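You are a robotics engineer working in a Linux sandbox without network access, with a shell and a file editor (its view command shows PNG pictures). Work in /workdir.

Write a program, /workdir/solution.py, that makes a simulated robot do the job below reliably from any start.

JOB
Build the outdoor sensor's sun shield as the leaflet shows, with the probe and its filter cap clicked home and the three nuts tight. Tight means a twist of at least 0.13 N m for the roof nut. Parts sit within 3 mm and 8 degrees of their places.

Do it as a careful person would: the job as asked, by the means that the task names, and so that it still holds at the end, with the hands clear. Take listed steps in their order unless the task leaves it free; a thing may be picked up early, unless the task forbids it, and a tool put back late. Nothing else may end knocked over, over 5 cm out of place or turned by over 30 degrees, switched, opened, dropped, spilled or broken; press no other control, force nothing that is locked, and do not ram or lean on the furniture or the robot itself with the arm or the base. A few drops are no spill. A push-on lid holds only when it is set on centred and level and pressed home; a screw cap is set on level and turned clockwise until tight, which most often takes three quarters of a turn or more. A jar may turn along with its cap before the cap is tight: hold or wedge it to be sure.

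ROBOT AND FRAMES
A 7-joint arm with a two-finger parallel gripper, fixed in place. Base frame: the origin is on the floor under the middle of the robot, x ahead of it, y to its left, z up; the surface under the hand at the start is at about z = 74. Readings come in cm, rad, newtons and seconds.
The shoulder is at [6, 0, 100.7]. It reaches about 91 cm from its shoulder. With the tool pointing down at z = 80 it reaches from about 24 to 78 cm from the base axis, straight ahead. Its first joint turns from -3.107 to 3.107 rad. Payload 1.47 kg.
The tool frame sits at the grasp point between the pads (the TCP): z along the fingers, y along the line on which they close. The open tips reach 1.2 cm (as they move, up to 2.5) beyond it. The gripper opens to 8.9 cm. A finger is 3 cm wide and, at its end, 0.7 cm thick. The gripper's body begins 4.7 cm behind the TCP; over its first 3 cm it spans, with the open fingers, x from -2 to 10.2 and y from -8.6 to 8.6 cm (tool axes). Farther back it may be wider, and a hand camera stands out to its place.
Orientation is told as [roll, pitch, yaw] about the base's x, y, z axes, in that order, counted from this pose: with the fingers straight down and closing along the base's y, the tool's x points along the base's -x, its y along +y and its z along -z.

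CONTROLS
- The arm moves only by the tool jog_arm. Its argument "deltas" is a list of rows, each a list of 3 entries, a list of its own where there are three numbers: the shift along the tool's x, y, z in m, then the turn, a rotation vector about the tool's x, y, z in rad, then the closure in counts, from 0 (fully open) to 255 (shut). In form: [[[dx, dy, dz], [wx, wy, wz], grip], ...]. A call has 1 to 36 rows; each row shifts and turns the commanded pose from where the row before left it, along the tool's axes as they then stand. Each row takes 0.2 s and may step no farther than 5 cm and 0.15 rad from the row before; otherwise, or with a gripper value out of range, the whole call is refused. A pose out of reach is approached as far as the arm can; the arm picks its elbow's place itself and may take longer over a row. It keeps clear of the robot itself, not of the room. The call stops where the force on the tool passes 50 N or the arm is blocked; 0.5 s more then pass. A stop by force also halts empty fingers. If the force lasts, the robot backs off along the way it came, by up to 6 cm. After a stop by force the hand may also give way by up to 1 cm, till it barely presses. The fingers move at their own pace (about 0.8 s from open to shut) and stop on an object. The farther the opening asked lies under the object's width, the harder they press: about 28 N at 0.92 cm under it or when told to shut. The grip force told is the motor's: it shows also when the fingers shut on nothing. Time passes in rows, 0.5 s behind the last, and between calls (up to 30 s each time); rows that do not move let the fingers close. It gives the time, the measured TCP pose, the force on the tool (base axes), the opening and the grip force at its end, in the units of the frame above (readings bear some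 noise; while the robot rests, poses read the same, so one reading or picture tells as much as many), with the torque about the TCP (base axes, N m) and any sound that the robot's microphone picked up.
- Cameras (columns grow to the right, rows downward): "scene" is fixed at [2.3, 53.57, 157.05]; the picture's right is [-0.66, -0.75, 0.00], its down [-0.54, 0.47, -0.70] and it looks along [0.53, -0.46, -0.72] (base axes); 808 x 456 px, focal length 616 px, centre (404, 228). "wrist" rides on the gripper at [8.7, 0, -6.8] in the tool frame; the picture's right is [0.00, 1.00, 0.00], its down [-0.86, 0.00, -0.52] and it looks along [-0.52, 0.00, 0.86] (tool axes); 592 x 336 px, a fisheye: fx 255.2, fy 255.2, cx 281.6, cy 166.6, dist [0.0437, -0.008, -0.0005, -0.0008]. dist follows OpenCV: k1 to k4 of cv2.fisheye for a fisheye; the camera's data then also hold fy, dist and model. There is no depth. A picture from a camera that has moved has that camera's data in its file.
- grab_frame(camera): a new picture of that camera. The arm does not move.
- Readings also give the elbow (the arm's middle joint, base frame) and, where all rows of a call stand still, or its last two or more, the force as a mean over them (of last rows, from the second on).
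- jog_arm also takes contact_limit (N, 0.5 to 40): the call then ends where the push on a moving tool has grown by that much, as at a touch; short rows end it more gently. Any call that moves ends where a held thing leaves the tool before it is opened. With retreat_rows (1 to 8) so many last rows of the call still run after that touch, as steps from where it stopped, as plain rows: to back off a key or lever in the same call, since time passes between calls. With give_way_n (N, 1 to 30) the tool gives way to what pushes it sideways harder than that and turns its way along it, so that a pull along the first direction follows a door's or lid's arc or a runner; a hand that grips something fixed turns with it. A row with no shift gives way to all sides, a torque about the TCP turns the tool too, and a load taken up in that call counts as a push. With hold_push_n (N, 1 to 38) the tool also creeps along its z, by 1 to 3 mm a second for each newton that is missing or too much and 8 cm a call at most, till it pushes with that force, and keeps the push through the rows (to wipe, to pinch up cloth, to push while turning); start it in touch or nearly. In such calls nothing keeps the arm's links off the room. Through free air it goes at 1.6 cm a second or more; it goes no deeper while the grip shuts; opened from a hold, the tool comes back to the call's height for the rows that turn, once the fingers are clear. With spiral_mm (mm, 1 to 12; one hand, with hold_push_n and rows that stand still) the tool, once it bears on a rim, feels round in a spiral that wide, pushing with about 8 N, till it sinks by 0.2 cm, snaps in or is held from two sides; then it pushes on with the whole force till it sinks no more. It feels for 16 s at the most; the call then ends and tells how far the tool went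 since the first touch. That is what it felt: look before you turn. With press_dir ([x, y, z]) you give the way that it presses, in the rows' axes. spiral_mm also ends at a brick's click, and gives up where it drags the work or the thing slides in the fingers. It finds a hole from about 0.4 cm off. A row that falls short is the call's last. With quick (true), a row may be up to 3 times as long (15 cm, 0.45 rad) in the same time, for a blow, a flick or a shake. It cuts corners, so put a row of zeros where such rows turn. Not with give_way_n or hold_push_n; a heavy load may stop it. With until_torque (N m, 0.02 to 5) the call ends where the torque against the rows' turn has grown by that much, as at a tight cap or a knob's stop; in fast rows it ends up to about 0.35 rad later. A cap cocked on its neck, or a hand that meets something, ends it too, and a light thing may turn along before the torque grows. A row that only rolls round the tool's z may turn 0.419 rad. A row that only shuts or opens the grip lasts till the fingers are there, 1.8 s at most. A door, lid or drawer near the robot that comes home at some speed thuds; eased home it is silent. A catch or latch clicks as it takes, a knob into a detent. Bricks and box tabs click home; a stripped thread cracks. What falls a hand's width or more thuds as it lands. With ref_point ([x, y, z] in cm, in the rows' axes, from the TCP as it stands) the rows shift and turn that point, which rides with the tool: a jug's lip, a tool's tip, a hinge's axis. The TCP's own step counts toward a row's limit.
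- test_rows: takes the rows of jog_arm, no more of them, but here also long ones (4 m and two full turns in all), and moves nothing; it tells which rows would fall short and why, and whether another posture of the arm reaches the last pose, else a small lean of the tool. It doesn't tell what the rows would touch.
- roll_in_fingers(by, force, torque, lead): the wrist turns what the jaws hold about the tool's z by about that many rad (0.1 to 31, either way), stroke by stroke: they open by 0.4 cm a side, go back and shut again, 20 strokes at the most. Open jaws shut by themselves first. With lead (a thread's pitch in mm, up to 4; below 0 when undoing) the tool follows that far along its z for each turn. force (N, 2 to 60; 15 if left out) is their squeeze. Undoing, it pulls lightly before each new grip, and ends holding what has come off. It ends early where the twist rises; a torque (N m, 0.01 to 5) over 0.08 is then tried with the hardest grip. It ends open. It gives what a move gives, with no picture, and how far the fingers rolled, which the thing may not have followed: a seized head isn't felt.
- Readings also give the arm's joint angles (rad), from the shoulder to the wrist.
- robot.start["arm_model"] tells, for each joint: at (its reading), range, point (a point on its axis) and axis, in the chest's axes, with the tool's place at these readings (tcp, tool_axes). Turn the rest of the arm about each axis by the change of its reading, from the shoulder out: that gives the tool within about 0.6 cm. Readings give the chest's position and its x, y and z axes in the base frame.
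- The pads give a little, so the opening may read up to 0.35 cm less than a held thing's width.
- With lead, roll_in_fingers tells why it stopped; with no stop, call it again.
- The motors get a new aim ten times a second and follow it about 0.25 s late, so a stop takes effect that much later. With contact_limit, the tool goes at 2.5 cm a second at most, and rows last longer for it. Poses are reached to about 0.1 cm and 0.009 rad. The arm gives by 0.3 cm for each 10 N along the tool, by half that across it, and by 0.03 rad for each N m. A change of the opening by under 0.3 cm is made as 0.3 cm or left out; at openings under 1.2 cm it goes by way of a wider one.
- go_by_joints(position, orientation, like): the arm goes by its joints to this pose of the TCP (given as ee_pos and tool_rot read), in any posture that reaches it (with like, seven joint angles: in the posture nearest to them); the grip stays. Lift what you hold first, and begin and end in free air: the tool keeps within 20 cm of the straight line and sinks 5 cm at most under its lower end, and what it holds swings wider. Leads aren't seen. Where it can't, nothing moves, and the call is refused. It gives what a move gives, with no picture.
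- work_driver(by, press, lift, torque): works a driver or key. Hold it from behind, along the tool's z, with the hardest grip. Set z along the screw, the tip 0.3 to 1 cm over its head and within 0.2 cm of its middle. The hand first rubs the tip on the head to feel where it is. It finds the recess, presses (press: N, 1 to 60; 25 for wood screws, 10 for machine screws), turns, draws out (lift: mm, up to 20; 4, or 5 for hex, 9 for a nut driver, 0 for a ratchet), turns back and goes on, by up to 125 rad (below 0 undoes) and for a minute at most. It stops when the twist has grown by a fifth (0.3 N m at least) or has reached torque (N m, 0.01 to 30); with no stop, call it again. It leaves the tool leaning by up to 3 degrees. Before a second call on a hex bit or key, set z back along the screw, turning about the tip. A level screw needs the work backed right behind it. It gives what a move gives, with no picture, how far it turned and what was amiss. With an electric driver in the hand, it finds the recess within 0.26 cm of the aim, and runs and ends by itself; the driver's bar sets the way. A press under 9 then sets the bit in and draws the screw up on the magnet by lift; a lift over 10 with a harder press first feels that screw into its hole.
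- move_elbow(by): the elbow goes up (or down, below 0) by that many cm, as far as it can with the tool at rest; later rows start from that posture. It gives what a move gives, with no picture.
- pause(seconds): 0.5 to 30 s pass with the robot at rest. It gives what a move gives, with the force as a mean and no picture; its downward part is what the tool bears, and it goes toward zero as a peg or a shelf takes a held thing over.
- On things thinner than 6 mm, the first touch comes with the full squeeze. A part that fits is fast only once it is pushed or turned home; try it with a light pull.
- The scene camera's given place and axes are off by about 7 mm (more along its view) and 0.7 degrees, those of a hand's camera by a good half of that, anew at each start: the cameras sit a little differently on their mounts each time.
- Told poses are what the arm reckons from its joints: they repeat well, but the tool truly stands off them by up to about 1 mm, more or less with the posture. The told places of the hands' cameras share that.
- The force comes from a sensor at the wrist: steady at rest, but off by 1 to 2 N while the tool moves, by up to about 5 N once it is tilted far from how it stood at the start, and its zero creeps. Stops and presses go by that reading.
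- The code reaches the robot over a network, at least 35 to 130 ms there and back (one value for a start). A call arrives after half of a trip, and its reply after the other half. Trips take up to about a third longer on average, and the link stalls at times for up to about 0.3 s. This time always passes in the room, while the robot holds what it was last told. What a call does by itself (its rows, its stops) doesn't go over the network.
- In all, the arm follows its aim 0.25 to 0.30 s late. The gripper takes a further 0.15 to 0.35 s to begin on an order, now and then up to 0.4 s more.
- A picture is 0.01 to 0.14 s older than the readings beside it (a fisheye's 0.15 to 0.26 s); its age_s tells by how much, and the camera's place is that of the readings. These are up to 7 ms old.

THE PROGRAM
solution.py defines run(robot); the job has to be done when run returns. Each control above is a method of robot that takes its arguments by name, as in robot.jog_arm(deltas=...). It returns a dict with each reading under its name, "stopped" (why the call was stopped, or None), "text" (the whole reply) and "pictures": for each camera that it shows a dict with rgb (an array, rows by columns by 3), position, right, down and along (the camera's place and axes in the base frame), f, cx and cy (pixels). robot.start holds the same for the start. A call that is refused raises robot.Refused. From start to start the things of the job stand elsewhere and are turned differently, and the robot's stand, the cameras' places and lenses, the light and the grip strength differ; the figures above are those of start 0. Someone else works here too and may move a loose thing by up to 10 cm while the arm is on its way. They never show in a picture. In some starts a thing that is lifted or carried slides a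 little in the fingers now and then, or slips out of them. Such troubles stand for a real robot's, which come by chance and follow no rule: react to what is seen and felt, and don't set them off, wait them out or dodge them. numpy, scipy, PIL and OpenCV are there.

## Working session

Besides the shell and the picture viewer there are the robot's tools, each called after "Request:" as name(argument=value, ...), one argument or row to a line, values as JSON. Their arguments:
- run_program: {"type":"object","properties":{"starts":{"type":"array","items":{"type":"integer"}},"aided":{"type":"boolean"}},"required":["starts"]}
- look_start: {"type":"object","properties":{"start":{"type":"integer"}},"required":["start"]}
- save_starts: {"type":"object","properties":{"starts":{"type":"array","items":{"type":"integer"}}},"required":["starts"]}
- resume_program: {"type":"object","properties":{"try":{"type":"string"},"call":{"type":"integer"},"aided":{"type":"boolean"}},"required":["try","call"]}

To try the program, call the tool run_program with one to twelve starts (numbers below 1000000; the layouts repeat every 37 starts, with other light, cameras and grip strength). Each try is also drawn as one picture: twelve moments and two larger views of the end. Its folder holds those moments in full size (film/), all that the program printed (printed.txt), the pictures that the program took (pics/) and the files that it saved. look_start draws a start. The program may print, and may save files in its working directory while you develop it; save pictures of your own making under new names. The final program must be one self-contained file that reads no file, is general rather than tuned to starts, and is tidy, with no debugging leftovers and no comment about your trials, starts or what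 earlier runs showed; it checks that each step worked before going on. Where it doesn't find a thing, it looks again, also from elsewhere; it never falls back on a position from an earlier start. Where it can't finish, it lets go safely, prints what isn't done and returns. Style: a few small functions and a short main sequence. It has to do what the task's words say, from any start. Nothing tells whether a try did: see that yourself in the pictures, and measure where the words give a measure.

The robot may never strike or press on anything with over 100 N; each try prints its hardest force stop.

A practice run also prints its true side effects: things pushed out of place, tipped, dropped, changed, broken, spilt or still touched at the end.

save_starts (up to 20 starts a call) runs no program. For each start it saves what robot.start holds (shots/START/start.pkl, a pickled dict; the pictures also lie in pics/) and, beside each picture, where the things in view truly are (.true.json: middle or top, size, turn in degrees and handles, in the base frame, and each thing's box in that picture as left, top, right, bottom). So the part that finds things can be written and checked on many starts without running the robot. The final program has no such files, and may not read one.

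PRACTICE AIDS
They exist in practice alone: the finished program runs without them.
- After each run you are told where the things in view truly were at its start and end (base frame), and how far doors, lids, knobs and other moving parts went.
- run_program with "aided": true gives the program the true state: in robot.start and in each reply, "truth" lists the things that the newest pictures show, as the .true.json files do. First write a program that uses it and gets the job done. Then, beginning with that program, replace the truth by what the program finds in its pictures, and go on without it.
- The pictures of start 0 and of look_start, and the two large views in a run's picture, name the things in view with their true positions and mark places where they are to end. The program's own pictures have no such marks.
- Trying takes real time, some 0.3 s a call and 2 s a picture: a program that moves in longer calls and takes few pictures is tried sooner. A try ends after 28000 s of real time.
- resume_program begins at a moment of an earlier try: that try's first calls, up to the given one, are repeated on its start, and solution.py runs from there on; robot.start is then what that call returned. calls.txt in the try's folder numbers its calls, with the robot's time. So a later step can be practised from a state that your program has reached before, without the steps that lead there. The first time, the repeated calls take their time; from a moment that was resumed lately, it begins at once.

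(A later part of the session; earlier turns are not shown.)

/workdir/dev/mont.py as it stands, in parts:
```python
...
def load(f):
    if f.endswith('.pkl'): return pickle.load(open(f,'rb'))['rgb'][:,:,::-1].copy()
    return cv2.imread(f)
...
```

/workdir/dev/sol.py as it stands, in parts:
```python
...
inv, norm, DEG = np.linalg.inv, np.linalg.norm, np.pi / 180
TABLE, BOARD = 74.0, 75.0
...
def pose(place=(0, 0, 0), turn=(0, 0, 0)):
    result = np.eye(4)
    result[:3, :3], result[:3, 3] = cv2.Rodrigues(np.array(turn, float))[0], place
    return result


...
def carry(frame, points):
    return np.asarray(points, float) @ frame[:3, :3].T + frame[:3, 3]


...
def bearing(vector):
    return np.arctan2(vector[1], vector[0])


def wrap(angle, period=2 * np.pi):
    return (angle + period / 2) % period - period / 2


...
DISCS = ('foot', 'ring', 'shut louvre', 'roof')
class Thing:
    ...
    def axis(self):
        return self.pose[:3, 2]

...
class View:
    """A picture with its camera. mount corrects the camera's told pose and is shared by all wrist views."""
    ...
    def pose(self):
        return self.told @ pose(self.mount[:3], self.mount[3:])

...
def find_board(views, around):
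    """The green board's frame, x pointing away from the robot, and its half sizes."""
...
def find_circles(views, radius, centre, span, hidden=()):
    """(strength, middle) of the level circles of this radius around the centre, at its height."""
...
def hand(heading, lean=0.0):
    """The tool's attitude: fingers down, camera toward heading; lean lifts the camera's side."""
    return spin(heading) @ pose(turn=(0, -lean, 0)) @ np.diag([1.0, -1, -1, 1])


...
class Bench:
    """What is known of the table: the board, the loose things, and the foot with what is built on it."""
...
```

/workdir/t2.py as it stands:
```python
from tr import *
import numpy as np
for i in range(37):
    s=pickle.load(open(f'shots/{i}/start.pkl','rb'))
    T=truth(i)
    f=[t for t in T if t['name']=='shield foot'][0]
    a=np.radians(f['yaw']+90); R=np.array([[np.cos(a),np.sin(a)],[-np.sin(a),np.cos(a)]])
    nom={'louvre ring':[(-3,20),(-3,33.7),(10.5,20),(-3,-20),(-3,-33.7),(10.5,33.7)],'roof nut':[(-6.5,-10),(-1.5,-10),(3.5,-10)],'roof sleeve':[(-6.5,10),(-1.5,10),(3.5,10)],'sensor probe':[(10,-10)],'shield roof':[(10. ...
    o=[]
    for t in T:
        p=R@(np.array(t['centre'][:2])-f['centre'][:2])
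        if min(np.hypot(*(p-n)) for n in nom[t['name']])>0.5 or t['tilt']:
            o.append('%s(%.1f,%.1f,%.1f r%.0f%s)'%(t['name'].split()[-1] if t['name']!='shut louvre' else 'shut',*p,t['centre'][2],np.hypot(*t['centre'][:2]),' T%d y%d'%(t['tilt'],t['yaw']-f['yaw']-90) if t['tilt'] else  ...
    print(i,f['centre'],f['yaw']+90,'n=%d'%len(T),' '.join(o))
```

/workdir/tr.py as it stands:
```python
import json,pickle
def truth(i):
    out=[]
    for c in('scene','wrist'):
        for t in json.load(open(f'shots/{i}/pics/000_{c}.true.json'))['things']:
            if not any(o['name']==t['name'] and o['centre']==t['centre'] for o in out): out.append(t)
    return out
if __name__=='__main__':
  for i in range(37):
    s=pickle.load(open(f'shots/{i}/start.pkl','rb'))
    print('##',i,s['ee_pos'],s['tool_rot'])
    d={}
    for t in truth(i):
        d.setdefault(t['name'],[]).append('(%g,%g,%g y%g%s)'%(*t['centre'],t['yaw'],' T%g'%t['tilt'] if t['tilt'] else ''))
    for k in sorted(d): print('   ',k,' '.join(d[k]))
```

```bash
cd /workdir; cat src/c_find.py src/d_arm.py src/e_bench.py
```

```text
# ---------------------------------------------------------------- finding things

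def play(across, up, tilt, yaw):
    """Spreads of a pose for fit(): cm across and up, degrees of tilt and yaw."""
    return np.array([across, across, up, tilt * DEG, tilt * DEG, yaw * DEG]) + 1e-5


def level_grid(centre, span, cell):
    steps = np.arange(-round(span / cell), round(span / cell) + 1) * cell
    return centre + np.stack(np.meshgrid(steps, steps, [0.0]), -1)[:, :, 0]


def paint(mask, outlines):
    for outline in outlines:
        cv2.fillConvexPoly(mask, cv2.convexHull(np.int32(np.round(outline * 8))), 1, shift=3)
    return mask


def slices(thing):
    """The thing as convex slices, each given by the points of its two circles."""
    ring = toward(np.linspace(0, 2 * np.pi, 20, endpoint=False))
    for piece in thing.pieces:
        circles = carry(thing.pose, piece.at + ring * piece.radii[:, None, None] + np.outer(piece.heights, (0, 0, 1))[:, None])
        yield from (np.vstack(circles[k:k + 2]) for k in np.flatnonzero(np.diff(piece.heights)))


def open_pixels(view, things):
    """1 where the picture shows neither these things, nor the fingers, nor the lens's rim."""
    mask = paint(np.zeros(view.rgb.shape[:2], np.uint8), [view.project(points) for thing in things for points in slices(thing)])
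    if view.tool is not None:
        for low, high in hand_boxes(view.opening)[:-2]:
            paint(mask, [view.project(carry(view.tool, list(itertools.product(*np.linspace(low, high, 4).T))))])
        mask[norm(np.indices(mask.shape)[::-1].T - view.centre, axis=-1).T > 280] = 1
    mask[[0, -1]] = mask[:, [0, -1]] = 1
    return np.float32(1 - cv2.dilate(mask, np.ones((7, 7))))


def tints(view):
    """Per pixel, from -1 (no) to 1 (yes): whether it is board green, orange or ochre, black, or blue."""
    red, green, blue = np.moveaxis(cv2.GaussianBlur(view.rgb, (0, 0), 0.7), -1, 0)
    greenness, warmth = (green - red) / (green + red + 10), (red - blue) / (red + blue + 20)
    blueness = np.minimum((blue - green) / (blue + green + 20) - 0.14, greenness) / 0.06
    board = np.minimum((greenness - 0.13) / 0.05, -blueness)
    shade = green / np.median(green[board > 1]) if np.any(board > 1) else green / 90
    black = np.min([np.maximum(-board, (0.3 - shade) / 0.1), (1 - shade) / 0.15, (0.15 - warmth) / 0.08], 0)
    signs = dict(board=board, warm=(warmth - 0.22) / 0.1, black=np.maximum(black, blueness), blue=blueness)
    return {name: np.clip(sign, -1, 1) for name, sign in signs.items()}


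def laid_flat(views, images, grid):
    return [sample(image, view.project(grid)) for view, image in zip(views, images)]


def find_board(views, around):
    """The green board's frame, x pointing away from the robot, and its half sizes."""
    grid = level_grid((*around[:2], BOARD), 70, 0.25)
    votes = sum(sample(tints(view)['board'] * open_pixels(view, []), view.project(grid))
                / norm(grid - view.eye, axis=-1) ** 4 for view in views)
    green = cv2.morphologyEx(np.uint8(votes > 0), cv2.MORPH_OPEN, np.ones((5, 5)))
    count, labels, stats, _ = cv2.connectedComponentsWithStats(cv2.dilate(green, np.ones((9, 9))))
    if count < 2 or stats[1:, 4].max() < 10000:
        return None
    corners = cv2.boxPoints(cv2.minAreaRect(np.float32(grid[(labels == 1 + stats[1:, 4].argmax()) & (green > 0), :2])))
    depth, length = sorted([corners[1] - corners[0], corners[2] - corners[1]], key=norm)
    centre = corners.mean(0)
    return pose((*centre, BOARD), (0, 0, bearing(depth * np.sign(depth @ centre)))), np.array([norm(depth), norm(length)]) / 2


def find_circles(views, radius, centre, span, hidden=()):
    """(strength, middle) of the level circles of this radius around the centre, at its height."""
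    cell, best = 0.25, 0
    grid, offsets = level_grid(centre, span + radius, cell), level_grid(0, radius + 1, cell)
    band = np.exp(-((norm(offsets, axis=-1) - radius) / 0.25) ** 2)
    double = 2 * np.arctan2(offsets[..., 1], offsets[..., 0])
    for view in views:
        flat, seen = laid_flat([view] * 2, (view.rgb, open_pixels(view, hidden)), grid)
        slopes = (cv2.Scharr(flat, -1, 1, 0) + 1j * cv2.Scharr(flat, -1, 0, 1)) / 32
        edges = (slopes ** 2).sum(-1) / ((np.abs(slopes) ** 2).sum(-1) + 12 ** 2) * seen
        best = np.maximum(best, (cv2.filter2D(edges.real, -1, band * np.cos(double))
                                 + cv2.filter2D(edges.imag, -1, band * np.sin(double))) / band.sum())
    peaks = (best > 0.3) & (best == cv2.dilate(best, np.ones((21, 21)))) & (norm(grid - centre, axis=-1) < span)
    return sorted(zip(best[peaks], grid[peaks]), key=lambda found: -found[0])


def brightness(view, thing, radius, height):
    circle = radius * toward(np.linspace(0, 2 * np.pi, 24, endpoint=False)) + (0, 0, height)
    return np.median(sample(view.rgb, view.project(carry(thing.pose, circle)))[..., 0])


def find_turn(views, thing, blockers):
    """Turns a disc until its holes, or the foot until its rods, lie on those in the pictures."""
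    options = [Thing(thing.kind, thing.pose @ spin(angle)) for angle in np.arange(-60, 60, 2) * DEG]
    thing.pose = max(options, key=lambda option: agreement(views, option, None, option.pieces[1:])).pose


def nearest_view(views, point):
    return max(views, key=lambda view: view.sees(point + 4 * toward(THIRDS)).sum() - norm(view.eye - point) / 100)


def find_discs(views, centre, span, built):
    """The loose rings, the shut louvre and the roof around the centre."""
    found, discs = [], []
    for kind in ('ring', 'roof'):
        rim = SHAPES[kind][0]
        found += [(*circle, kind) for circle in find_circles(views, rim.radii[0], (*centre[:2], BOARD + 0.2), span, built)]
    for _, middle, kind in sorted(found, key=lambda circle: -circle[0]):
        disc, view = Thing(kind, pose((*middle[:2], BOARD))), nearest_view(views, middle)
        if any(norm((other.middle - middle)[:2]) < 4 for other in discs + built):
            continue
        if kind == 'ring' and brightness(view, disc, 1.2, 2.4) > 0.75 * brightness(view, disc, 4.6, 1.0):
            disc = Thing('shut louvre', disc.pose)
        fit(views, [([disc], play(0.5, 0.2, 5, 0))], built, (4, 3, 2))
        find_turn([view], disc, built)
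        fit(views, [([disc], play(0.2, 0.1, 3, 5))], built, (2, 1.5))
        if agreement([view], disc, built) > 0.3:
            discs.append(disc)
    return discs


def resting(kind, place, tilt, heading=0.0):
    """A small part at rest with its middle over the place: upright (tilt 0), lying, or upside down."""
    piece = SHAPES[kind][0]
    height = piece.radii.max() if abs(np.cos(tilt)) < 0.7 else piece.middle[2]
    return Thing(kind, pose(np.add(place, (0, 0, height)), (0, 0, heading)) @ pose(turn=(0, tilt, 0)) @ pose(-piece.middle))


def best_match(views, signs, options, spot):
    """Shifts each option over the flattened pictures; gives the one that best fills its tint, and how well."""
    cell, best = 0.1, (0, 0, None)
    span, leeway = (7, 3) if options[0].kind == 'probe' else (3.5, 1.2)
    sheets, shifts = laid_flat(views, signs, level_grid(spot, span + leeway, cell)), level_grid(0, leeway, cell)
    for thing in options:
        scores, area = 0, 0
        for view, sheet in zip(views, sheets):
            shadows = [view.eye + (points - view.eye) * (spot[2] - view.eye[2]) / (points[:, 2:] - view.eye[2])
                       for points in slices(thing)]
            mask = paint(np.zeros((2 * round(span / cell) + 1,) * 2, np.float32),
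                         [(shadow - spot + span)[:, :2] / cell for shadow in shadows])
            scores, area = scores + cv2.matchTemplate(sheet, mask, cv2.TM_CCORR), area + mask.sum()
        if scores.max() > best[0]:
            shift = shifts[np.unravel_index(scores.argmax(), scores.shape)]
            best = scores.max(), scores.max() / area, Thing(thing.kind, pose(shift) @ thing.pose)
    return best[2], best[1]


def kinds_at(view, tint, spot):
    """The kinds of small part that the colours around the spot allow."""
    pixels = view.project(level_grid(spot, 1.0 if tint == 'warm' else 5.5, 0.1))
    if tint == 'black':
        near_blue = np.sum(sample(tints(view)['blue'], pixels) > 0) > 20
        return ['probe'] * int(near_blue) + ['nut', 'holder', 'peg']
    red, green, blue = np.average(sample(view.rgb, pixels).reshape(-1, 3), 0,
                                  np.maximum(sample(tints(view)['warm'], pixels).ravel(), 1e-6))
    return ['sleeve' if red - green > 0.52 * (red - blue) else 'cap']


def find_small(views, centre, span, bench, discs):
    """The probe, the cap, the sleeves and the nuts around the centre, with their holder and pegs."""
    grid, things = level_grid((*centre[:2], BOARD + 0.1), span, 0.2), []
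    inside = (norm((grid - centre)[..., :2], axis=-1) < span) & (bench.beyond(grid) < -0.5)
    for tint in ('warm', 'black'):
        hidden = bench.built + (discs + things) * (tint == 'black')
        signs = [tints(view)[tint] * open_pixels(view, hidden) for view in views]
        votes = cv2.GaussianBlur(sum(laid_flat(views, signs, grid)), (0, 0), 1.5) * inside
        for _ in range(16):
            cell = np.unravel_index(votes.argmax(), votes.shape)
            if votes[cell] < 0.3:
                break
            spot = grid[cell]
            votes[norm(grid - spot, axis=-1) < 1] = 0
            floors = set(bench.surface(level_grid(spot, 1.2, 1.2)).ravel())
            options = [resting(kind, (*spot[:2], floor), tilt, heading)
                       for kind in kinds_at(nearest_view(views, spot), tint, spot) for floor in floors
                       for tilt, heading in ATTITUDES[kind]]
            thing, fill = best_match(views, signs, options, spot)
            if fill > 0.3:
                things.append(thing)
                signs = [sign * open_pixels(view, [thing]) for view, sign in zip(views, signs)]
                votes = np.minimum(votes, cv2.GaussianBlur(sum(laid_flat(views, signs, grid)), (0, 0), 1.5))
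    return things


UPRIGHT, LYING = [(0, 0)], [(np.pi / 2, heading * DEG) for heading in range(0, 360, 15)]
ATTITUDES = {'probe': UPRIGHT + LYING, 'nut': UPRIGHT + LYING + [(np.pi, 0)], 'cap': UPRIGHT + LYING[:12],
             'sleeve': UPRIGHT + LYING[:12], 'holder': UPRIGHT, 'peg': UPRIGHT}


# ---------------------------------------------------------------- the arm

def hand(heading, lean=0.0):
    """The tool's attitude: fingers down, camera toward heading; lean lifts the camera's side."""
    return spin(heading) @ pose(turn=(0, -lean, 0)) @ np.diag([1.0, -1, -1, 1])


def heading_of(tool):
    return bearing(tool[:3, 1]) + np.pi / 2


class Arm:
    """The robot's controls in terms of poses. aim is the commanded pose, pose the measured one."""

    def __init__(self, robot):
        self.robot, self.mount, self.closure, self.held_width = robot, np.zeros(6), 0, None
        model, chest = robot.start['arm_model'], robot.start['chest position']
        self.zero, self.limits = np.array(model['at']), np.array(model['range']) + (0.12, -0.12)
        self.points, self.axes = np.add(model['point'], chest), unit(np.array(model['axis']))
        self.end = pose(np.add(model['tcp'], chest))
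        self.end[:3, :3] = Rotation.from_matrix(np.transpose(model['tool_axes'])).as_matrix()
        self.read(robot.start)

    def read(self, reply, aim=None):
        """Takes in a reply and tells whether the call ran to its end."""
        self.reply, self.joints, self.opening = reply, np.array(reply['joint angles']), reply['width']
        self.force = np.array(reply['ft_force'])
        self.pose = pose(reply['ee_pos'], Rotation.from_euler('xyz', reply['tool_rot']).as_rotvec()) @ hand(np.pi)
        whole = not reply['stopped'] and not any(name.startswith('out of reach') for name in reply)
        self.aim = aim if whole and aim is not None else self.pose
        if self.held_width and abs(self.opening - self.held_width) > 0.3:
            self.held_width = None
            raise Retry('it slipped in the fingers')
        return whole

    def chain(self, joints):
        """The tool's pose and each joint's point and axis at these joint angles."""
        frame, points, axes = np.eye(4), [], []
        for point, axis, angle in zip(self.points, self.axes, joints - self.zero):
            points.append(carry(frame, point)), axes.append(frame[:3, :3] @ axis)
            step = pose(point, axis * angle)
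            step[:3, 3] -= step[:3, :3] @ point
            frame = frame @ step
        return frame @ self.end, np.array(points), np.array(axes)

    def solve(self, goal, seed=None):
        """Joint angles for the goal with the elbow up and the wrist as straight as may be, or None."""
        if norm(goal[:3, 3] - 24.7 * goal[:3, 2] - self.points[1]) > 73:
            return None
        swing = bearing(goal[:3, 3] - 20 * goal[:3, 2] - self.points[0])
        seeds = [(swing, 0.2, 0, 1.9, twist, 0.8, 0) for twist in (0, 1.5, -1.5)] if seed is None else [seed]
        for joints in map(np.array, seeds):
            for count in range(45):
                tool, points, axes = self.chain(joints)
                error = np.r_[(goal - tool)[:3, 3] / 30, turn_of(goal @ inv(tool))]
                slopes = np.vstack([np.cross(axes, tool[:3, 3] - points).T / 30, axes.T])
                undo = slopes.T @ inv(slopes @ slopes.T + 1e-3 * np.eye(6))
                ease = -joints * (0, 0, 0.3, 0, 0.1, 0, 0) * (count < 30 and seed is None)
                step = undo @ error + (np.eye(7) - undo @ slopes) @ ease
                joints = joints + step / max(1, np.abs(step).max() / 0.5)
                joints[:6] = np.clip(joints[:6], *self.limits[:6].T)
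                if np.abs(step).max() < 1e-3:
                    break
            joints[6] = wrap(joints[6])
            if norm(error) < 3e-3 and abs(joints[6]) < self.limits[6, 1]:
                return joints
        return None

    def swing(self, goal, joints):
        angles = Rotation.from_rotvec(turn_of(goal @ hand(np.pi).T)).as_euler('xyz')
        try:
            reply = self.robot.go_by_joints(position=goal[:3, 3].tolist(), orientation=angles.tolist(),
                                            like=joints.tolist())
        except self.robot.Refused:
            return False
        return self.read(reply, goal)

    def slide(self, goal, step=4.0, **stops):
        """Moves the tool along a straight line, step cm a row, and tells whether it got there."""
        start = self.aim
        shift, turn = (goal - start)[:3, 3], turn_of(inv(start) @ goal)
        count = int(max(norm(shift) / step, norm(turn) / 0.14)) + 1
        path = [pose(shift * share) @ start @ pose(turn=turn * share) for share in np.linspace(0, 1, count + 1)]
        rows = [[(frame[:3, :3].T @ shift / count / 100).tolist(), (turn / count).tolist(), self.closure]
                for frame in path[:-1]]
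        return all(self.read(self.robot.jog_arm(deltas=rows[k:k + 36], **stops), path[min(k + 36, count)])
                   for k in range(0, count, 36))

    def rise(self, by, step=4.0, **stops):
        return self.slide(raised(self.aim, by), step, **stops)

    def grip(self, opening):
        self.closure, self.held_width = int(np.clip(round(255 * (1 - opening / 8.89)), 0, 255)), None
        self.rise(0)

    def look(self):
        picture = self.robot.grab_frame(camera='wrist')['pictures']['wrist']
        return View(picture, self.mount, self.pose, self.opening)


# ---------------------------------------------------------------- the bench and the ways over it

class Bench:
    """What is known of the table: the board, the loose things, and the foot with what is built on it."""

    def __init__(self, frame, half):
        self.frame, self.half, self.loose, self.built = frame, half, [], []

    def surface(self, points):
        return np.where(np.all(np.abs(carry(inv(self.frame), points)[..., :2]) < self.half, -1), BOARD, TABLE)

    def beyond(self, points):
        """How far the points lie outside the work area: the board, a margin, and the table before it."""
        x, y, _ = np.moveaxis(carry(inv(self.frame), points), -1, 0)
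        return np.max([x - self.half[0] - 2, np.abs(y) - self.half[1] - 4, -x - self.half[0] - 20], 0)

    def gaps(self, tool, opening, held=None, skip=None):
        """The room that the hand, with a held part, has to the ground, to the board's rim and to things."""
        boxes = hand_boxes(opening)
        corners = carry(tool, [corner for box in boxes for corner in itertools.product(*box.T)])
        corners[16:24, 2] -= 0.7
        corners[40:, 2] -= 0.7
        if held:
            corners = np.vstack([corners, carry(tool @ held.pose, SKINS[held.kind])])
        x, y, _ = carry(inv(self.frame), corners).T
        bank = np.maximum(1.8 * (x - self.half[0] - 2), np.minimum(2 * (np.abs(y) - self.half[1] - 4), 13))
        ground = np.min(corners[:, 2] - np.maximum(self.surface(corners), TABLE + bank))
        near = carry(inv(self.frame), tool[:3, 3])[:2] + level_grid(0, 6, 0.3)[20, :, :1]
        sides = [np.where(np.arange(2) == k, side * self.half, np.clip(near, -self.half, self.half))
                 for k in range(2) for side in (-1, 1)]
        rim = carry(self.frame, np.pad(np.vstack(sides), ((0, 0), (0, 1)), constant_values=-0.2))
        things = [thing.skin() for thing in self.loose + self.built
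                  if thing is not skip and norm((thing.middle - tool[:3, 3])[:2]) < 28]
        rooms = []
        for points in (rim, np.vstack(things + [np.zeros((1, 3))])):
            local = carry(inv(tool), points)[:, None]
            room = norm(np.maximum(np.maximum(boxes[:, 0] - local, local - boxes[:, 1]), 0), axis=-1).min()
            if held:
                piece = held.pieces[0]
                solid = Piece([(piece.radii.max(), 0), (piece.radii.max(), piece.heights[-1])])
                room = min(room, solid.gap(carry(inv(tool @ held.pose), points)).min())
            rooms.append(room)
        return ground, *rooms

    def crowding(self, tool, opening, held=None, skip=None):
        """A cost that grows as the hand comes near things; infinite where it would touch."""
        ground, rim, things = self.gaps(tool, opening, held, skip)
        return 0.15 / rim + 0.6 / things if ground > 0.08 and rim > 0.15 and things > 0.25 else np.inf

    def wrist_is_clear(self, points):
        """Whether the wrist, given the joints' points, keeps off the table and the things on it."""
        links = np.linspace(points[3], points[4], 6)[3:]
        skins = np.vstack([thing.skin() for thing in self.loose + self.built] + [np.zeros((1, 3))])
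        return links[:, 2].min() > BOARD + 5.5 and norm(skins[:, None] - links, axis=-1).min() > 6


class Job:
    """The arm and the bench together; held is the part in the fingers, with its pose in the tool frame."""

    def __init__(self, robot):
        self.arm, self.bench, self.held = Arm(robot), None, None

    def reachable(self, options):
        """Yields, cheapest first, those (cost, tool pose, ...) options that the arm can take up."""
        for option in sorted((option for option in options if option[0] < np.inf), key=lambda option: option[0]):
            joints = self.arm.solve(option[1])
            if joints is not None and self.bench.wrist_is_clear(self.arm.chain(joints)[1]):
                yield option[1:]

    def swing_is_clear(self, start, end):
        for joints in np.linspace(start, end, 3 + int(np.abs(end - start).max() / 0.06)):
            tool, points, _ = self.arm.chain(joints)
            if min(self.bench.gaps(tool, self.arm.opening, self.held)) < 1.5 or not self.bench.wrist_is_clear(points):
                return False
        return True

    def travel(self, goal):
        """Rises as far as is needed, swings over by the joints and comes down to the goal."""
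        arm, joints = self.arm, self.arm.solve(goal)
        if joints is None:
            return False
        for lift, drop in sorted(itertools.product((0, 3, 6, 10, 15, 21), repeat=2), key=lambda pair: sum(pair) + max(pair)):
            first, last = raised(arm.aim, lift), raised(goal, drop)
            if min(*self.bench.gaps(first, arm.opening, self.held), *self.bench.gaps(last, arm.opening, self.held)) < 1.5:
                continue
            start, end = arm.solve(first, arm.joints), arm.solve(last, joints)
            if start is not None and end is not None and self.swing_is_clear(start, end):
                return (not lift or arm.slide(first)) and arm.swing(last, end) and (not drop or arm.slide(goal))
        return False

    def view_of(self, point, distance, heading, unlike=None):
        """Looks at the point from about this heading; from another side than the unlike view, if given."""
        options = []
        for turn, lean, far in itertools.product(np.arange(-150, 181, 30) * DEG, (0, 20, 40, 55), (1, 1.3)):
            offset = (8.7, 0, -6.8) + distance * far * np.array([-0.36, 0, 0.933])
            tool = pose(point) @ hand(heading + turn, lean * DEG) @ pose(-offset)
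            eye = carry(tool, (8.7, 0, -6.8))
            sight = np.linspace(point, eye, 30)[:, None, :2] - [thing.middle[:2] for thing in self.bench.built[:1] or [Thing('peg', np.eye(4))]]
            blocked = np.any((norm(sight[:, 0], axis=-1) < 6.5) & (np.linspace(point, eye, 30)[:, 2] < BOARD + ROD_TOP))
            alike = 0 if unlike is None else max(0, 0.6 - norm(unit(eye - point) - unit(unlike.eye - point)))
            if min(self.bench.gaps(tool, self.arm.opening, self.held)) > 2:
                options.append((abs(turn) / 3 + lean / 40 + 2 * (far - 1) + 2 * blocked + 5 * alike, tool))
        for tool, in itertools.islice(self.reachable(options), 4):
            if self.travel(tool):
                return self.arm.look()
        raise GiveUp('the arm finds no place to look from')
```

```bash
cd /workdir; cat dev/h.py dev/rec.py solution.py dev/tr.py dev/t2.py
```

```text
import sys,glob,pickle,types,os,time
sys.path[:0]=['/workdir/dev','/workdir']
def build():
    src=''.join(open(f).read() for f in sorted(glob.glob('/workdir/src/[a-z]_*.py'))); open('/workdir/dev/sol.py','w').write(src)
build()
from sol import *
from mont import mont
np.set_printoptions(suppress=True,linewidth=170,precision=3)
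def old(f,mount):
    d=pickle.load(open('/workdir/runs/'+f+'.pkl','rb')); T=np.eye(4)
    if 'R' in d: T[:3,:3]=d['R']; T[:3,3]=d['p']
    else: T[:3,:3]=np.column_stack([d['right'],d['down'],d['along']]); T=View(d).told@inv(CAM)
    v=View(d,mount,T,d.get('width',8.89)); v.truth=d.get('truth'); return v
CAM=pose((8.7,0,-6.8)); CAM[:3,:3]=np.array([[0,1,0],[-.8555,0,-.5179],[-.5179,0,.8555]]).T
def draw(v,things,at=None,half=60,scale=4,blockers=(),reach=1.5):
    im=np.uint8(v.rgb[:,:,::-1]); 
    if at is None: o=np.zeros(2,int)
    else:
        o=np.round(v.project(np.array(at,float))).astype(int)-half; im=cv2.copyMakeBorder(im,*[600]*4,0)[o[1]+600:o[1]+600+2*half,o[0]+600:o[0]+600+2*half]
    im=cv2.resize(im,None,fx=scale,fy=scale,interpolation=cv2.INTER_CUBIC)
    for t in things:
        P,uv,n,_=v.outline(t,[*things,*blockers]); e,c=v.find_edges(uv,n,reach)
        for p,ee,cc in zip((uv-o+.5)*scale-.5,e,c):
            cv2.circle(im,(int(round(p[0])),int(round(p[1]))),1 if scale>2 else 0,(0,0,255) if cc<.3 else (0,255,0) if abs(ee)<.5 else (0,200,255),-1)
    return im
def show(t): return '%s %s yaw %.1f axis %s'%(t.kind,t.pose[:3,3],bearing(t.pose[:3,0])/DEG,t.axis)
def dims(V,things,blockers,reach=2):
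    """per-circle (radius,height) refinement over several things of one kind"""
    R={}
    for d in things:
      for v in V:
        for j,pc in enumerate(d.pieces):
            P,uv,n,pull=v.outline(d,blockers,[pc]); e,c=v.find_edges(uv,n,reach); L=carry(inv(d.pose),P)-pc.at; r=np.hypot(L[:,0],L[:,1]); out=unit(L*[1,1,0])@d.pose[:3,:3].T
            C=[*zip(pc.radii,pc.heights),(pc.bore,pc.heights[-1]),(pc.bore,pc.heights[0])]
            for k in range(len(P)):
                key=[(rr,hh) for rr,hh in C if abs(r[k]-rr)<1e-3 and abs(L[k,2]-hh)<1e-4] or [(round(r[k],2),-1)]
                R.setdefault((j>0,)+key[0],[]).append((pull[k]@out[k],pull[k]@d.axis,e[k],c[k]))
    for k,x in sorted(R.items()):
        x=np.array(x); w=x[:,3].copy()
        for it in range(6):
            s=np.linalg.solve((x[:,:2].T*w)@x[:,:2]+np.eye(2),(x[:,:2].T*w)@x[:,2]); w=x[:,3]/(1+((x[:,2]-x[:,:2]@s)/.5)**2)
        print('  ',d.kind,np.array(k[1:]),'->',k[1:]+s,'n',len(x),'clear %.2f'%x[:,3].mean(),'mad %.2f'%np.median(np.abs(x[:,2]-x[:,:2]@s)))
"""recording proxy used while developing"""
import pickle,time,traceback,numpy as np
class Rec:
    def __init__(s,r):
        s.r=r; s.start=r.start; s.Refused=r.Refused; s.f=open('rec.pkl','wb'); s.lg=open('log.txt','w'); s.n=0; s.t=0; s.truth=None; s.dump('start',{},r.start)
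    def dump(s,name,k,o): pickle.dump((name,k,o),s.f); s.f.flush()
    def log(s,*a): print(*a,file=s.lg,flush=True)
    def __getattr__(s,name):
        def call(**k):
            s.n+=1
            try: o=getattr(s.r,name)(**k)
            except s.r.Refused as e:
                s.dump(name,k,str(e)); s.log('#%d'%s.n,name,'REFUSED',str(e)[:200],k); raise
            s.dump(name,k,dict(o)); s.truth=o.get('truth',s.truth)
            who='<'.join(f.name for f in traceback.extract_stack()[-2:-7:-1] if f.name not in('<genexpr>','slide','rise','swing','look'))
            if name=='grab_frame': s.log('#%d'%s.n,'pic',who); return o
            std={'stopped','text','time','ee_pos','tool_rot','ft_force','moment','width','grip_force','joint angles','elbow',"joints allow a turn about the tool's z of",'chest position','chest axes','truth','pictures','mean force'}
            s.log('#%d'%s.n,name[:3],who,'t%.0f'%o['time'],o['ee_pos'],'F',o['ft_force'],'w',o['width'],(o['stopped'] or '')[:70],{k[:14]:str(v)[:90] for k,v in o.items() if k not in std and not k.startswith('stop')} or '')
            return o
        return call
def load(run):
    out=[]; f=open('/workdir/runs/%s/rec.pkl'%run,'rb')
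    while True:
        try: out.append(pickle.load(f))
        except (EOFError,pickle.UnpicklingError): return out
import sys; sys.path.insert(0,'/workdir/dev')
from sol import *
from rec import Rec
def run(robot):
    robot=Rec(robot); job=Job(robot); arm=job.arm
    views=[View(robot.start['pictures']['scene']),View(robot.start['pictures']['wrist'],arm.mount,arm.pose,arm.opening)]
    b=job.bench=Bench(*find_board(views,arm.pose[:3,3])); ahead=bearing(b.frame[:3,0]); robot.log(b.frame,b.half)
    b.built=[Thing('foot',b.frame@pose((-6,0,0)))]
    for y,d,h in((0,40,0),(16,38,0),(8,32,110),(-8,32,-110),(-16,38,0)):
        job.view_of(carry(b.frame,(-3,y,0)),d,ahead+h*DEG)
    T=robot.r.grab_frame(camera='scene')['truth']
    P=[np.array(t['centre']) for t in T if t['name'] in('filter cap','sensor probe') or (t['name'] in('roof nut','roof sleeve') and (t['tilt'] or t['centre'][2]<75.5))][:4]
    P+=[np.array(t['centre']) for t in T if t['name'] in('shut louvre','louvre ring') and np.hypot(*t['centre'][:2])>82][:1]
    for p in P:
        p[2]=75.5; robot.log('target',p); v=job.view_of(p,20,ahead); job.view_of(p,20,heading_of(arm.pose),v)
from h import *
m=np.array([.1177,-.2952,.7277,.0017,.004,-.0041]); V=[old('005_start1/'+n,m) for n in 'foot_a foot_b foot_c ring_a ring_b sleeve nut probe roof shut cap'.split()]
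D=[Thing('ring',pose((x,y,75),(0,0,(a+90)*DEG))) for x,y,a in [(52.63,15.9,-76),(52.6,29.6,-122),(66.13,15.9,-49),(52.7,-24.1,-99),(52.72,-37.8,-63),(66.1,29.6,-138)]]
foot=Thing('foot',pose((55.7,-4.1,75))); D+=[Thing('shut louvre',pose((66.2,-37.8,75),(0,0,20*DEG))),Thing('roof',pose((66.2,-24.1,75),(0,0,-17*DEG))),foot]
fit(V,[([d],[1,1,.003,1e-4,1e-4,.1]) for d in D],[foot],(6,4,3,2,1.5,1.5),np.array([.5,.5,.7,.01,.01,.01])); print(m*[1,1,1,100,100,100])
dims(V,D[:6],[foot])
for d in D[6:]: dims(V,[d],[foot])
S=[Thing('sleeve',pose((49.2+5*k,5.9,75))) for k in range(3)]; N=[Thing('nut',pose((49.2+5*k,-14.1,75))) for k in range(3)]; P=[Thing('probe',pose((65.7,-14.1,75.2))),Thing('holder',pose((65.7,-14.1,75)))]
fit(V,[(g,[1,1,.003,1e-4,1e-4,1e-4]) for g in [[s] for s in S+N]+[P]],[foot],(3,2,1.5,1.5))
dims(V,S,[foot]); dims(V,N,[foot]); dims(V,P[:1],[foot]+P); dims(V,P[1:],[foot]+P)cat: dev/tr.py: No such file or directory
```

```bash
cd /workdir; cat tr.py; cat dev/mont.py; cat runs/010_start15/log.txt | cut -c1-200; ls runs/010_start15 runs/010_start15/pics | head -40; python3 - <<'E'
import sys; sys.path.insert(0,'dev')
from h import *; from rec import load
R=load('010_start15')
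print(R[0][2].keys())
for n,k,o in R:
    if n=='grab_frame': print(k, list(o.keys()), [ (t['name']) for t in o.get('truth',[])][:3]); break
print(R[0][2]['truth'][:3])
E
```

```text
import json,pickle
def truth(i):
    out=[]
    for c in('scene','wrist'):
        for t in json.load(open(f'shots/{i}/pics/000_{c}.true.json'))['things']:
            if not any(o['name']==t['name'] and o['centre']==t['centre'] for o in out): out.append(t)
    return out
if __name__=='__main__':
  for i in range(37):
    s=pickle.load(open(f'shots/{i}/start.pkl','rb'))
    print('##',i,s['ee_pos'],s['tool_rot'])
    d={}
    for t in truth(i):
        d.setdefault(t['name'],[]).append('(%g,%g,%g y%g%s)'%(*t['centre'],t['yaw'],' T%g'%t['tilt'] if t['tilt'] else ''))
    for k in sorted(d): print('   ',k,' '.join(d[k]))
import sys,pickle,cv2,numpy as np
def load(f):
    if f.endswith('.pkl'): return pickle.load(open(f,'rb'))['rgb'][:,:,::-1].copy()
    return cv2.imread(f)
def mont(ims,cols,scale=1,out='/workdir/v/m.png',names=None):
    ims=[cv2.resize(i,None,fx=scale,fy=scale,interpolation=cv2.INTER_CUBIC) for i in ims]
    h=max(i.shape[0] for i in ims); w=max(i.shape[1] for i in ims)
    rows=-(-len(ims)//cols); M=np.zeros((rows*h,cols*w,3),np.uint8)
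    for k,i in enumerate(ims):
        y,x=k//cols*h,k%cols*w; M[y:y+i.shape[0],x:x+i.shape[1]]=i
        if names: cv2.putText(M,str(names[k]),(x+4,y+14),0,0.5,(0,255,255),1)
    cv2.imwrite(out,M)
if __name__=='__main__':
    cols=int(sys.argv[1]); sc=float(sys.argv[2]); fs=sys.argv[3:]
    mont([load(f) for f in fs],cols,sc,names=[f.split('/')[-1] for f in fs])
[[ 9.99979972e-01 -6.32893539e-03  0.00000000e+00  6.27286224e+01]
 [ 6.32893539e-03  9.99979972e-01  0.00000000e+00 -1.03273010e+01]
 [ 0.00000000e+00  0.00000000e+00  1.00000000e+00  7.50000000e+01]
 [ 0.00000000e+00  0.00000000e+00  0.00000000e+00  1.00000000e+00]] [15.8580675 39.636856 ]
#1 go_ travel<view_of<run<<module> t4 [65.46, -10.27, 105.5] F [0.3, 0.1, -0.1] w 8.89  
#2 pic view_of<run<<module><_run_code
#3 go_ travel<view_of<run<<module> t5 [64.58, 5.73, 103.66] F [0.6, 0.3, 0.0] w 8.89  
#4 pic view_of<run<<module><_run_code
#5 go_ travel<view_of<run<<module> t9 [58.69, 0.27, 98.06] F [0.4, 0.1, -0.2] w 8.89  
#6 pic view_of<run<<module><_run_code
#7 go_ travel<view_of<run<<module> t14 [58.85, -20.99, 98.05] F [0.2, 0.1, 0.0] w 8.89  
#8 pic view_of<run<<module><_run_code
#9 go_ travel<view_of<run<<module> t17 [64.76, -26.35, 103.62] F [0.5, 0.0, -0.2] w 8.89  
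#10 pic view_of<run<<module><_run_code
target [ 46.4 -11.1  75.5]
#11 go_ travel<view_of<run<<module> t20 [45.64, -12.33, 87.35] F [0.4, 0.3, 0.0] w 8.89  
#12 pic view_of<run<<module><_run_code
#13 jog travel<view_of<run t21 [45.65, -12.38, 90.34] F [0.1, 0.4, -0.3] w 8.89  
#14 go_ travel<view_of<run<<module> t26 [47.86, -11.11, 90.38] F [0.6, 0.3, -0.1] w 8.89  
#15 jog travel<view_of<run t27 [47.88, -11.14, 87.39] F [0.6, 0.6, 0.1] w 8.89  
#16 pic view_of<run<<module><_run_code
target [ 67.  -20.   75.5]
#17 go_ travel<view_of<run<<module> t32 [65.52, -20.01, 87.31] F [0.4, 0.1, -0.2] w 8.89  
#18 pic view_of<run<<module><_run_code
#19 go_ travel<view_of<run<<module> t35 [67.78, -18.71, 87.38] F [0.5, 0.4, 0.2] w 8.89  
#20 pic view_of<run<<module><_run_code
target [ 76.  -14.2  75.5]
#21 go_ travel<view_of<run<<module> t39 [74.46, -14.15, 87.28] F [0.3, 0.2, 0.1] w 8.89  
#22 pic view_of<run<<module><_run_code
#23 go_ travel<view_of<run<<module> t42 [76.01, -12.72, 87.34] F [0.5, 0.3, 0.0] w 8.89  
#24 pic view_of<run<<module><_run_code
target [ 44.6 -13.8  75.5]
#25 go_ travel<view_of<run<<module> t45 [43.05, -13.76, 90.39] F [0.0, 0.2, 0.1] w 8.89  
#26 jog travel<view_of<run t45 [43.13, -13.79, 87.4] F [0.6, 0.1, 0.2] w 8.89  
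#27 pic view_of<run<<module><_run_code
#28 go_ travel<view_of<run<<module> t49 [45.39, -12.48, 87.41] F [0.4, 0.1, 0.0] w 8.89  
#29 pic view_of<run<<module><_run_code
runs/010_start15:
calls.txt
film
film.png
log.txt
pics
printed.txt
rec.pkl
solution.py

runs/010_start15/pics:
000_scene.json
000_scene.png
000_wrist.json
000_wrist.png
002_wrist.json
002_wrist.png
005_wrist.json
005_wrist.png
007_wrist.json
007_wrist.png
010_wrist.json
010_wrist.png
012_wrist.json
012_wrist.png
013_scene.json
013_scene.png
015_wrist.json
015_wrist.png
020_wrist.json
020_wrist.png
023_wrist.json
023_wrist.png
025_wrist.json
025_wrist.png
028_wrist.json
028_wrist.png
030_wrist.json
030_wrist.png
034_wrist.json
dict_keys(['stopped', 'text', 'time', 'ee_pos', 'tool_rot', 'ft_force', 'moment', 'width', 'grip_force', 'joint angles', 'elbow', 'chest position', 'chest axes', 'truth', 'pictures', 'arm_model'])
{'camera': 'wrist'} ['stopped', 'text', 'taken', 'truth', 'pictures'] ['shield foot', 'louvre ring', 'louvre ring']
[{'name': 'shield foot', 'centre': [57.0, -10.0, 82.9], 'size': [11.6, 11.6, 15.8], 'yaw': -90.0, 'tilt': 0, 'foot_top_z': [75.0, 90.8]}, {'name': 'louvre ring', 'centre': [54.0, 10.0, 76.2], 'size': [10.8, 10.8, 2.4], 'yaw': -76.0, 'tilt': 0, 'foot_top_z': [75.0, 77.4]}, {'name': 'louvre ring', 'centre': [54.0, 23.7, 76.2], 'size': [10.8, 10.8, 2.4], 'yaw': -122.0, 'tilt': 0, 'foot_top_z': [75.0, 77.4]}]
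```

```bash
cd /workdir; python3 dev/mont.py 3 1 runs/010_start15/pics/0{02,05,07,10,12,15,20,23,25,28,30,34}_wrist.png
```

```text
(no output)
```

View /workdir/v/m.png

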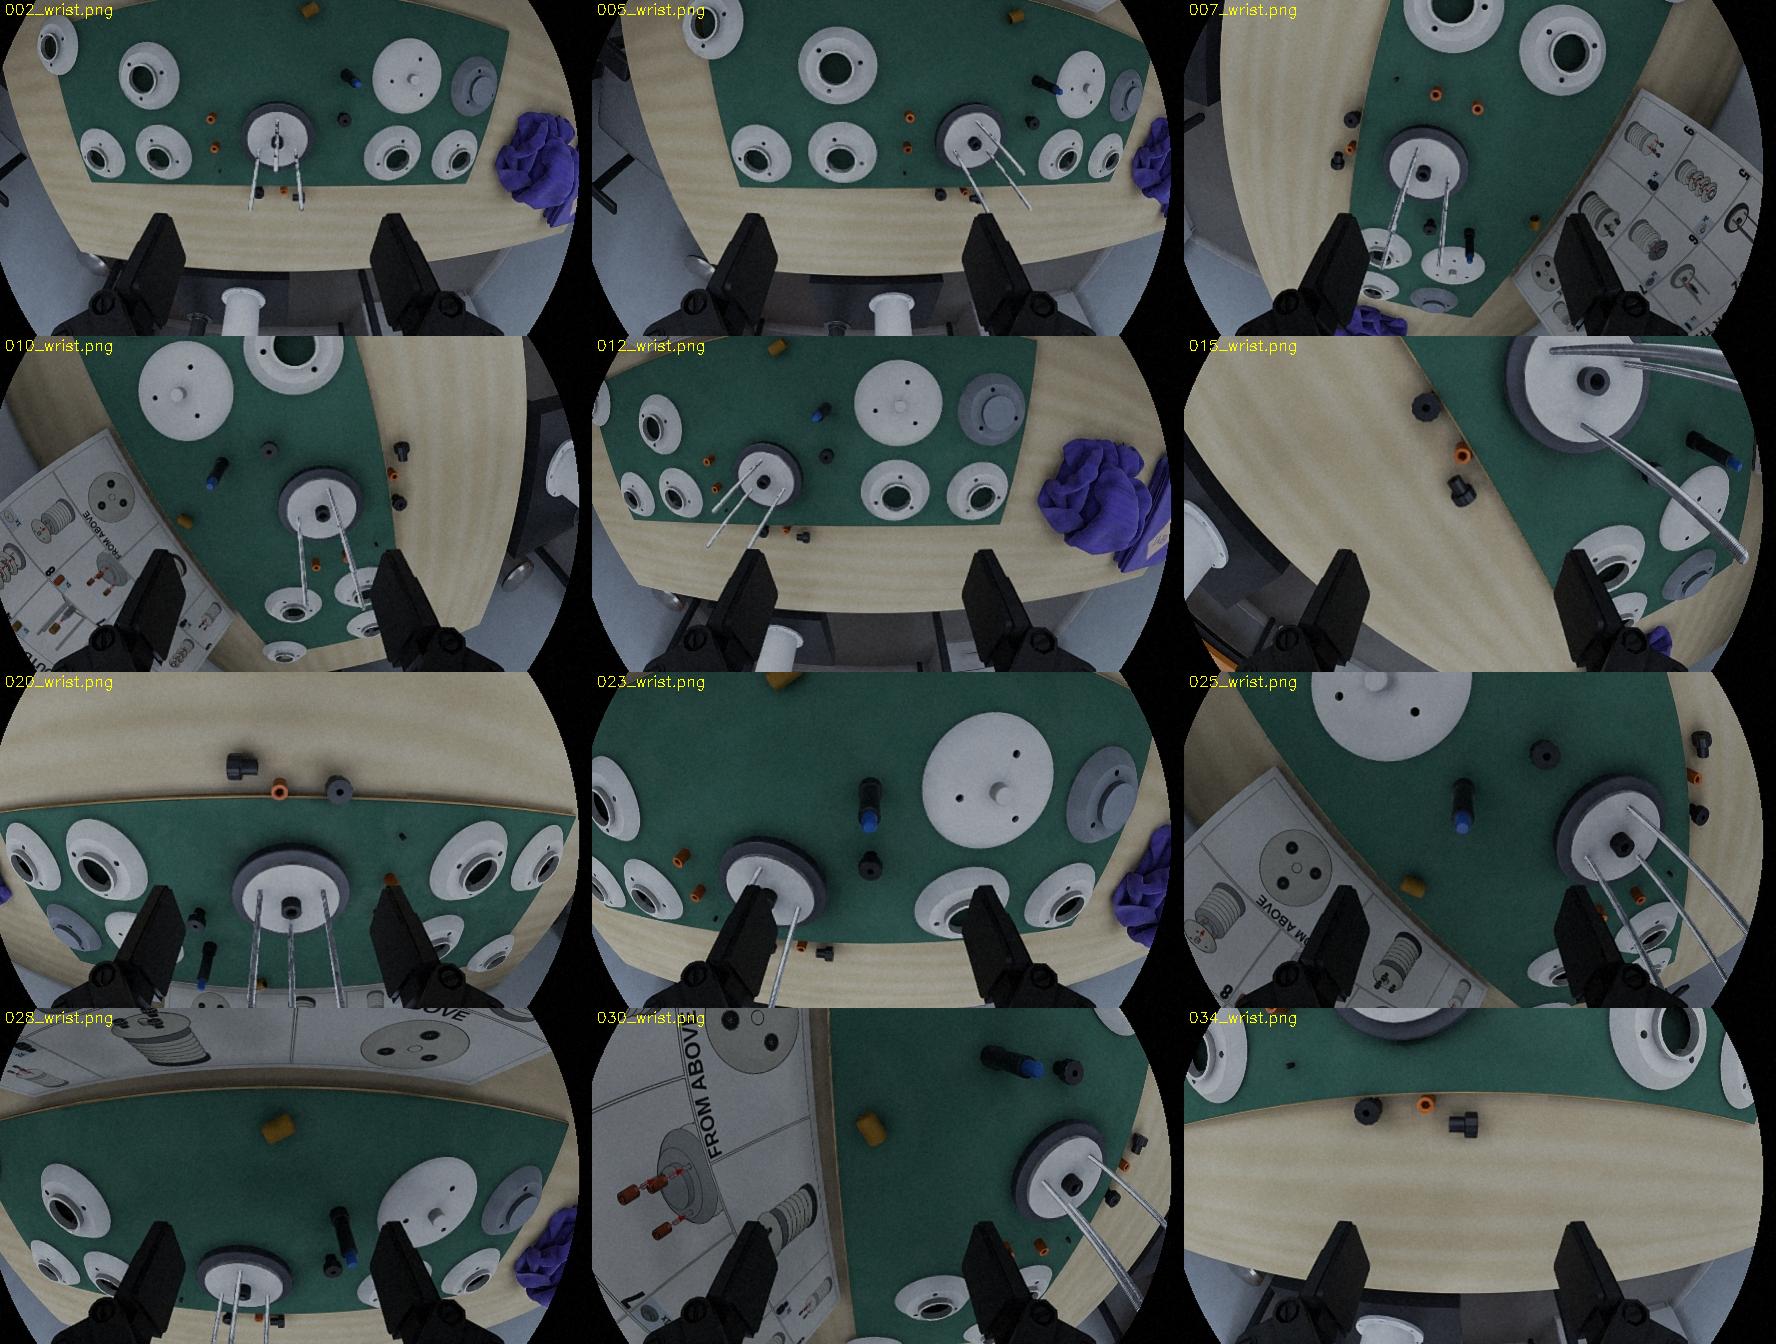

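```bash
cd /workdir; cat >> dev/h.py <<'E'
from rec import load
def views_of(run,mount=None):
    """wrist views of a recorded run, with .n (call number) and .truth"""
    R=load(run); mount=np.zeros(6) if mount is None else mount; V=[]; last=None; truth=[]
    for n,(name,k,o) in enumerate(R):
        if isinstance(o,str): continue
        if 'ee_pos' in o: last=o
        for t in o.get('truth',[]):
            if not any(u['name']==t['name'] and norm(np.subtract(u['centre'],t['centre']))<.3 for u in truth): truth.append(t)
        if name in('start','grab_frame') and 'wrist' in o['pictures']:
            T=pose(last['ee_pos'],Rotation.from_euler('xyz',last['tool_rot']).as_rotvec())@hand(np.pi)
            v=View(o['pictures']['wrist'],mount,T,last['width']); v.n=n; V.append(v)
    return V,View(R[0][2]['pictures']['scene']),truth
NAMES={'shield foot':'foot','louvre ring':'ring','shut louvre':'shut louvre','shield roof':'roof','sensor probe':'probe','filter cap':'cap','roof sleeve':'sleeve','roof nut':'nut'}
def versus(things,truth):
    out=[]
    for t in things:
        c=[u for u in truth if NAMES.get(u['name'])==t.kind]
        m=carry(t.pose,(0,0,max(p.heights[-1] for p in t.pieces)/2))
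        u=min(c,key=lambda u:norm(m-u['centre'])) if c else None
        if u is None or norm(m-u['centre'])>1.5: out.append('%s?%s'%(t.kind,m.round(1))); continue
        s='%s%s'%(t.kind[:2],(10*(m-u['centre'])).round().astype(int))
        if t.kind in DISCS: s+='%+.0f'%(wrap(bearing(t.pose[:3,0])-(u['yaw']+90)*DEG,120*DEG)/DEG)
        tilt=np.arccos(np.clip(t.axis[2],-1,1))/DEG
        if tilt>3 or u['tilt']: s+=' T%.0f/%.0f'%(tilt,u['tilt'])
        out.append(s)
    return ' '.join(out)
E
cat > dev/t6.py <<'E'
from h import *
for s in (15,27,16,17,28,29,13,8):
    V,S,truth=views_of('010_start%d'%s); t0=time.time()
    b=Bench(*find_board([S,V[0]],V[0].tool[:3,3]))
    c=find_circles(V[1:6],4.59,(*b.frame[:2,3],BOARD+1.78),14); t1=time.time()
    print(s,[(round(a,2),p.round(1)) for a,p in c],[t['centre'] for t in truth if t['name']=='shield foot'],round(t1-t0,1),sorted({t['name'] for t in truth}) if s==15 else '')
E
python3 dev/t6.py
```

```text
15 [(np.float64(0.8), array([ 57. , -10.3,  76.8]))] [[57.0, -10.0, 82.9]] 0.2 ['filter cap', 'louvre ring', 'roof nut', 'roof sleeve', 'sensor probe', 'shield foot', 'shield roof', 'shut louvre']
27 [(np.float64(0.83), array([ 62.1, -14.8,  76.8])), (np.float64(0.32), array([63.1, -6. , 76.8]))] [[62.0, -15.0, 82.9]] 0.2 
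16 [(np.float64(0.81), array([ 39.6, -47.6,  76.8]))] [[39.5, -47.7, 82.9]] 0.2 
17 [(np.float64(0.74), array([ 56.9, -15. ,  76.8])), (np.float64(0.37), array([57.9, -4.3, 76.8])), (np.float64(0.3), array([52.4, -5. , 76.8]))] [[57.0, -15.0, 82.9]] 0.2 
28 [(np.float64(0.84), array([61.2, -6.5, 76.8])), (np.float64(0.33), array([62.7,  3.5, 76.8]))] [[61.4, -6.2, 82.9]] 0.2 
29 [(np.float64(0.85), array([62.5, -5.7, 76.8])), (np.float64(0.32), array([ 64. , -13.7,  76.8]))] [[62.0, -5.0, 82.9]] 0.2 
13 [(np.float64(0.85), array([ 56.8, -10.3,  76.8]))] [[57.0, -10.0, 82.9]] 0.2 
8 [(np.float64(0.83), array([ 57. , -11. ,  76.8])), (np.float64(0.34), array([58.3, -2.5, 76.8])), (np.float64(0.32), array([ 53. , -19. ,  76.8]))] [[56.8, -11.3, 82.9]] 0.2 
```

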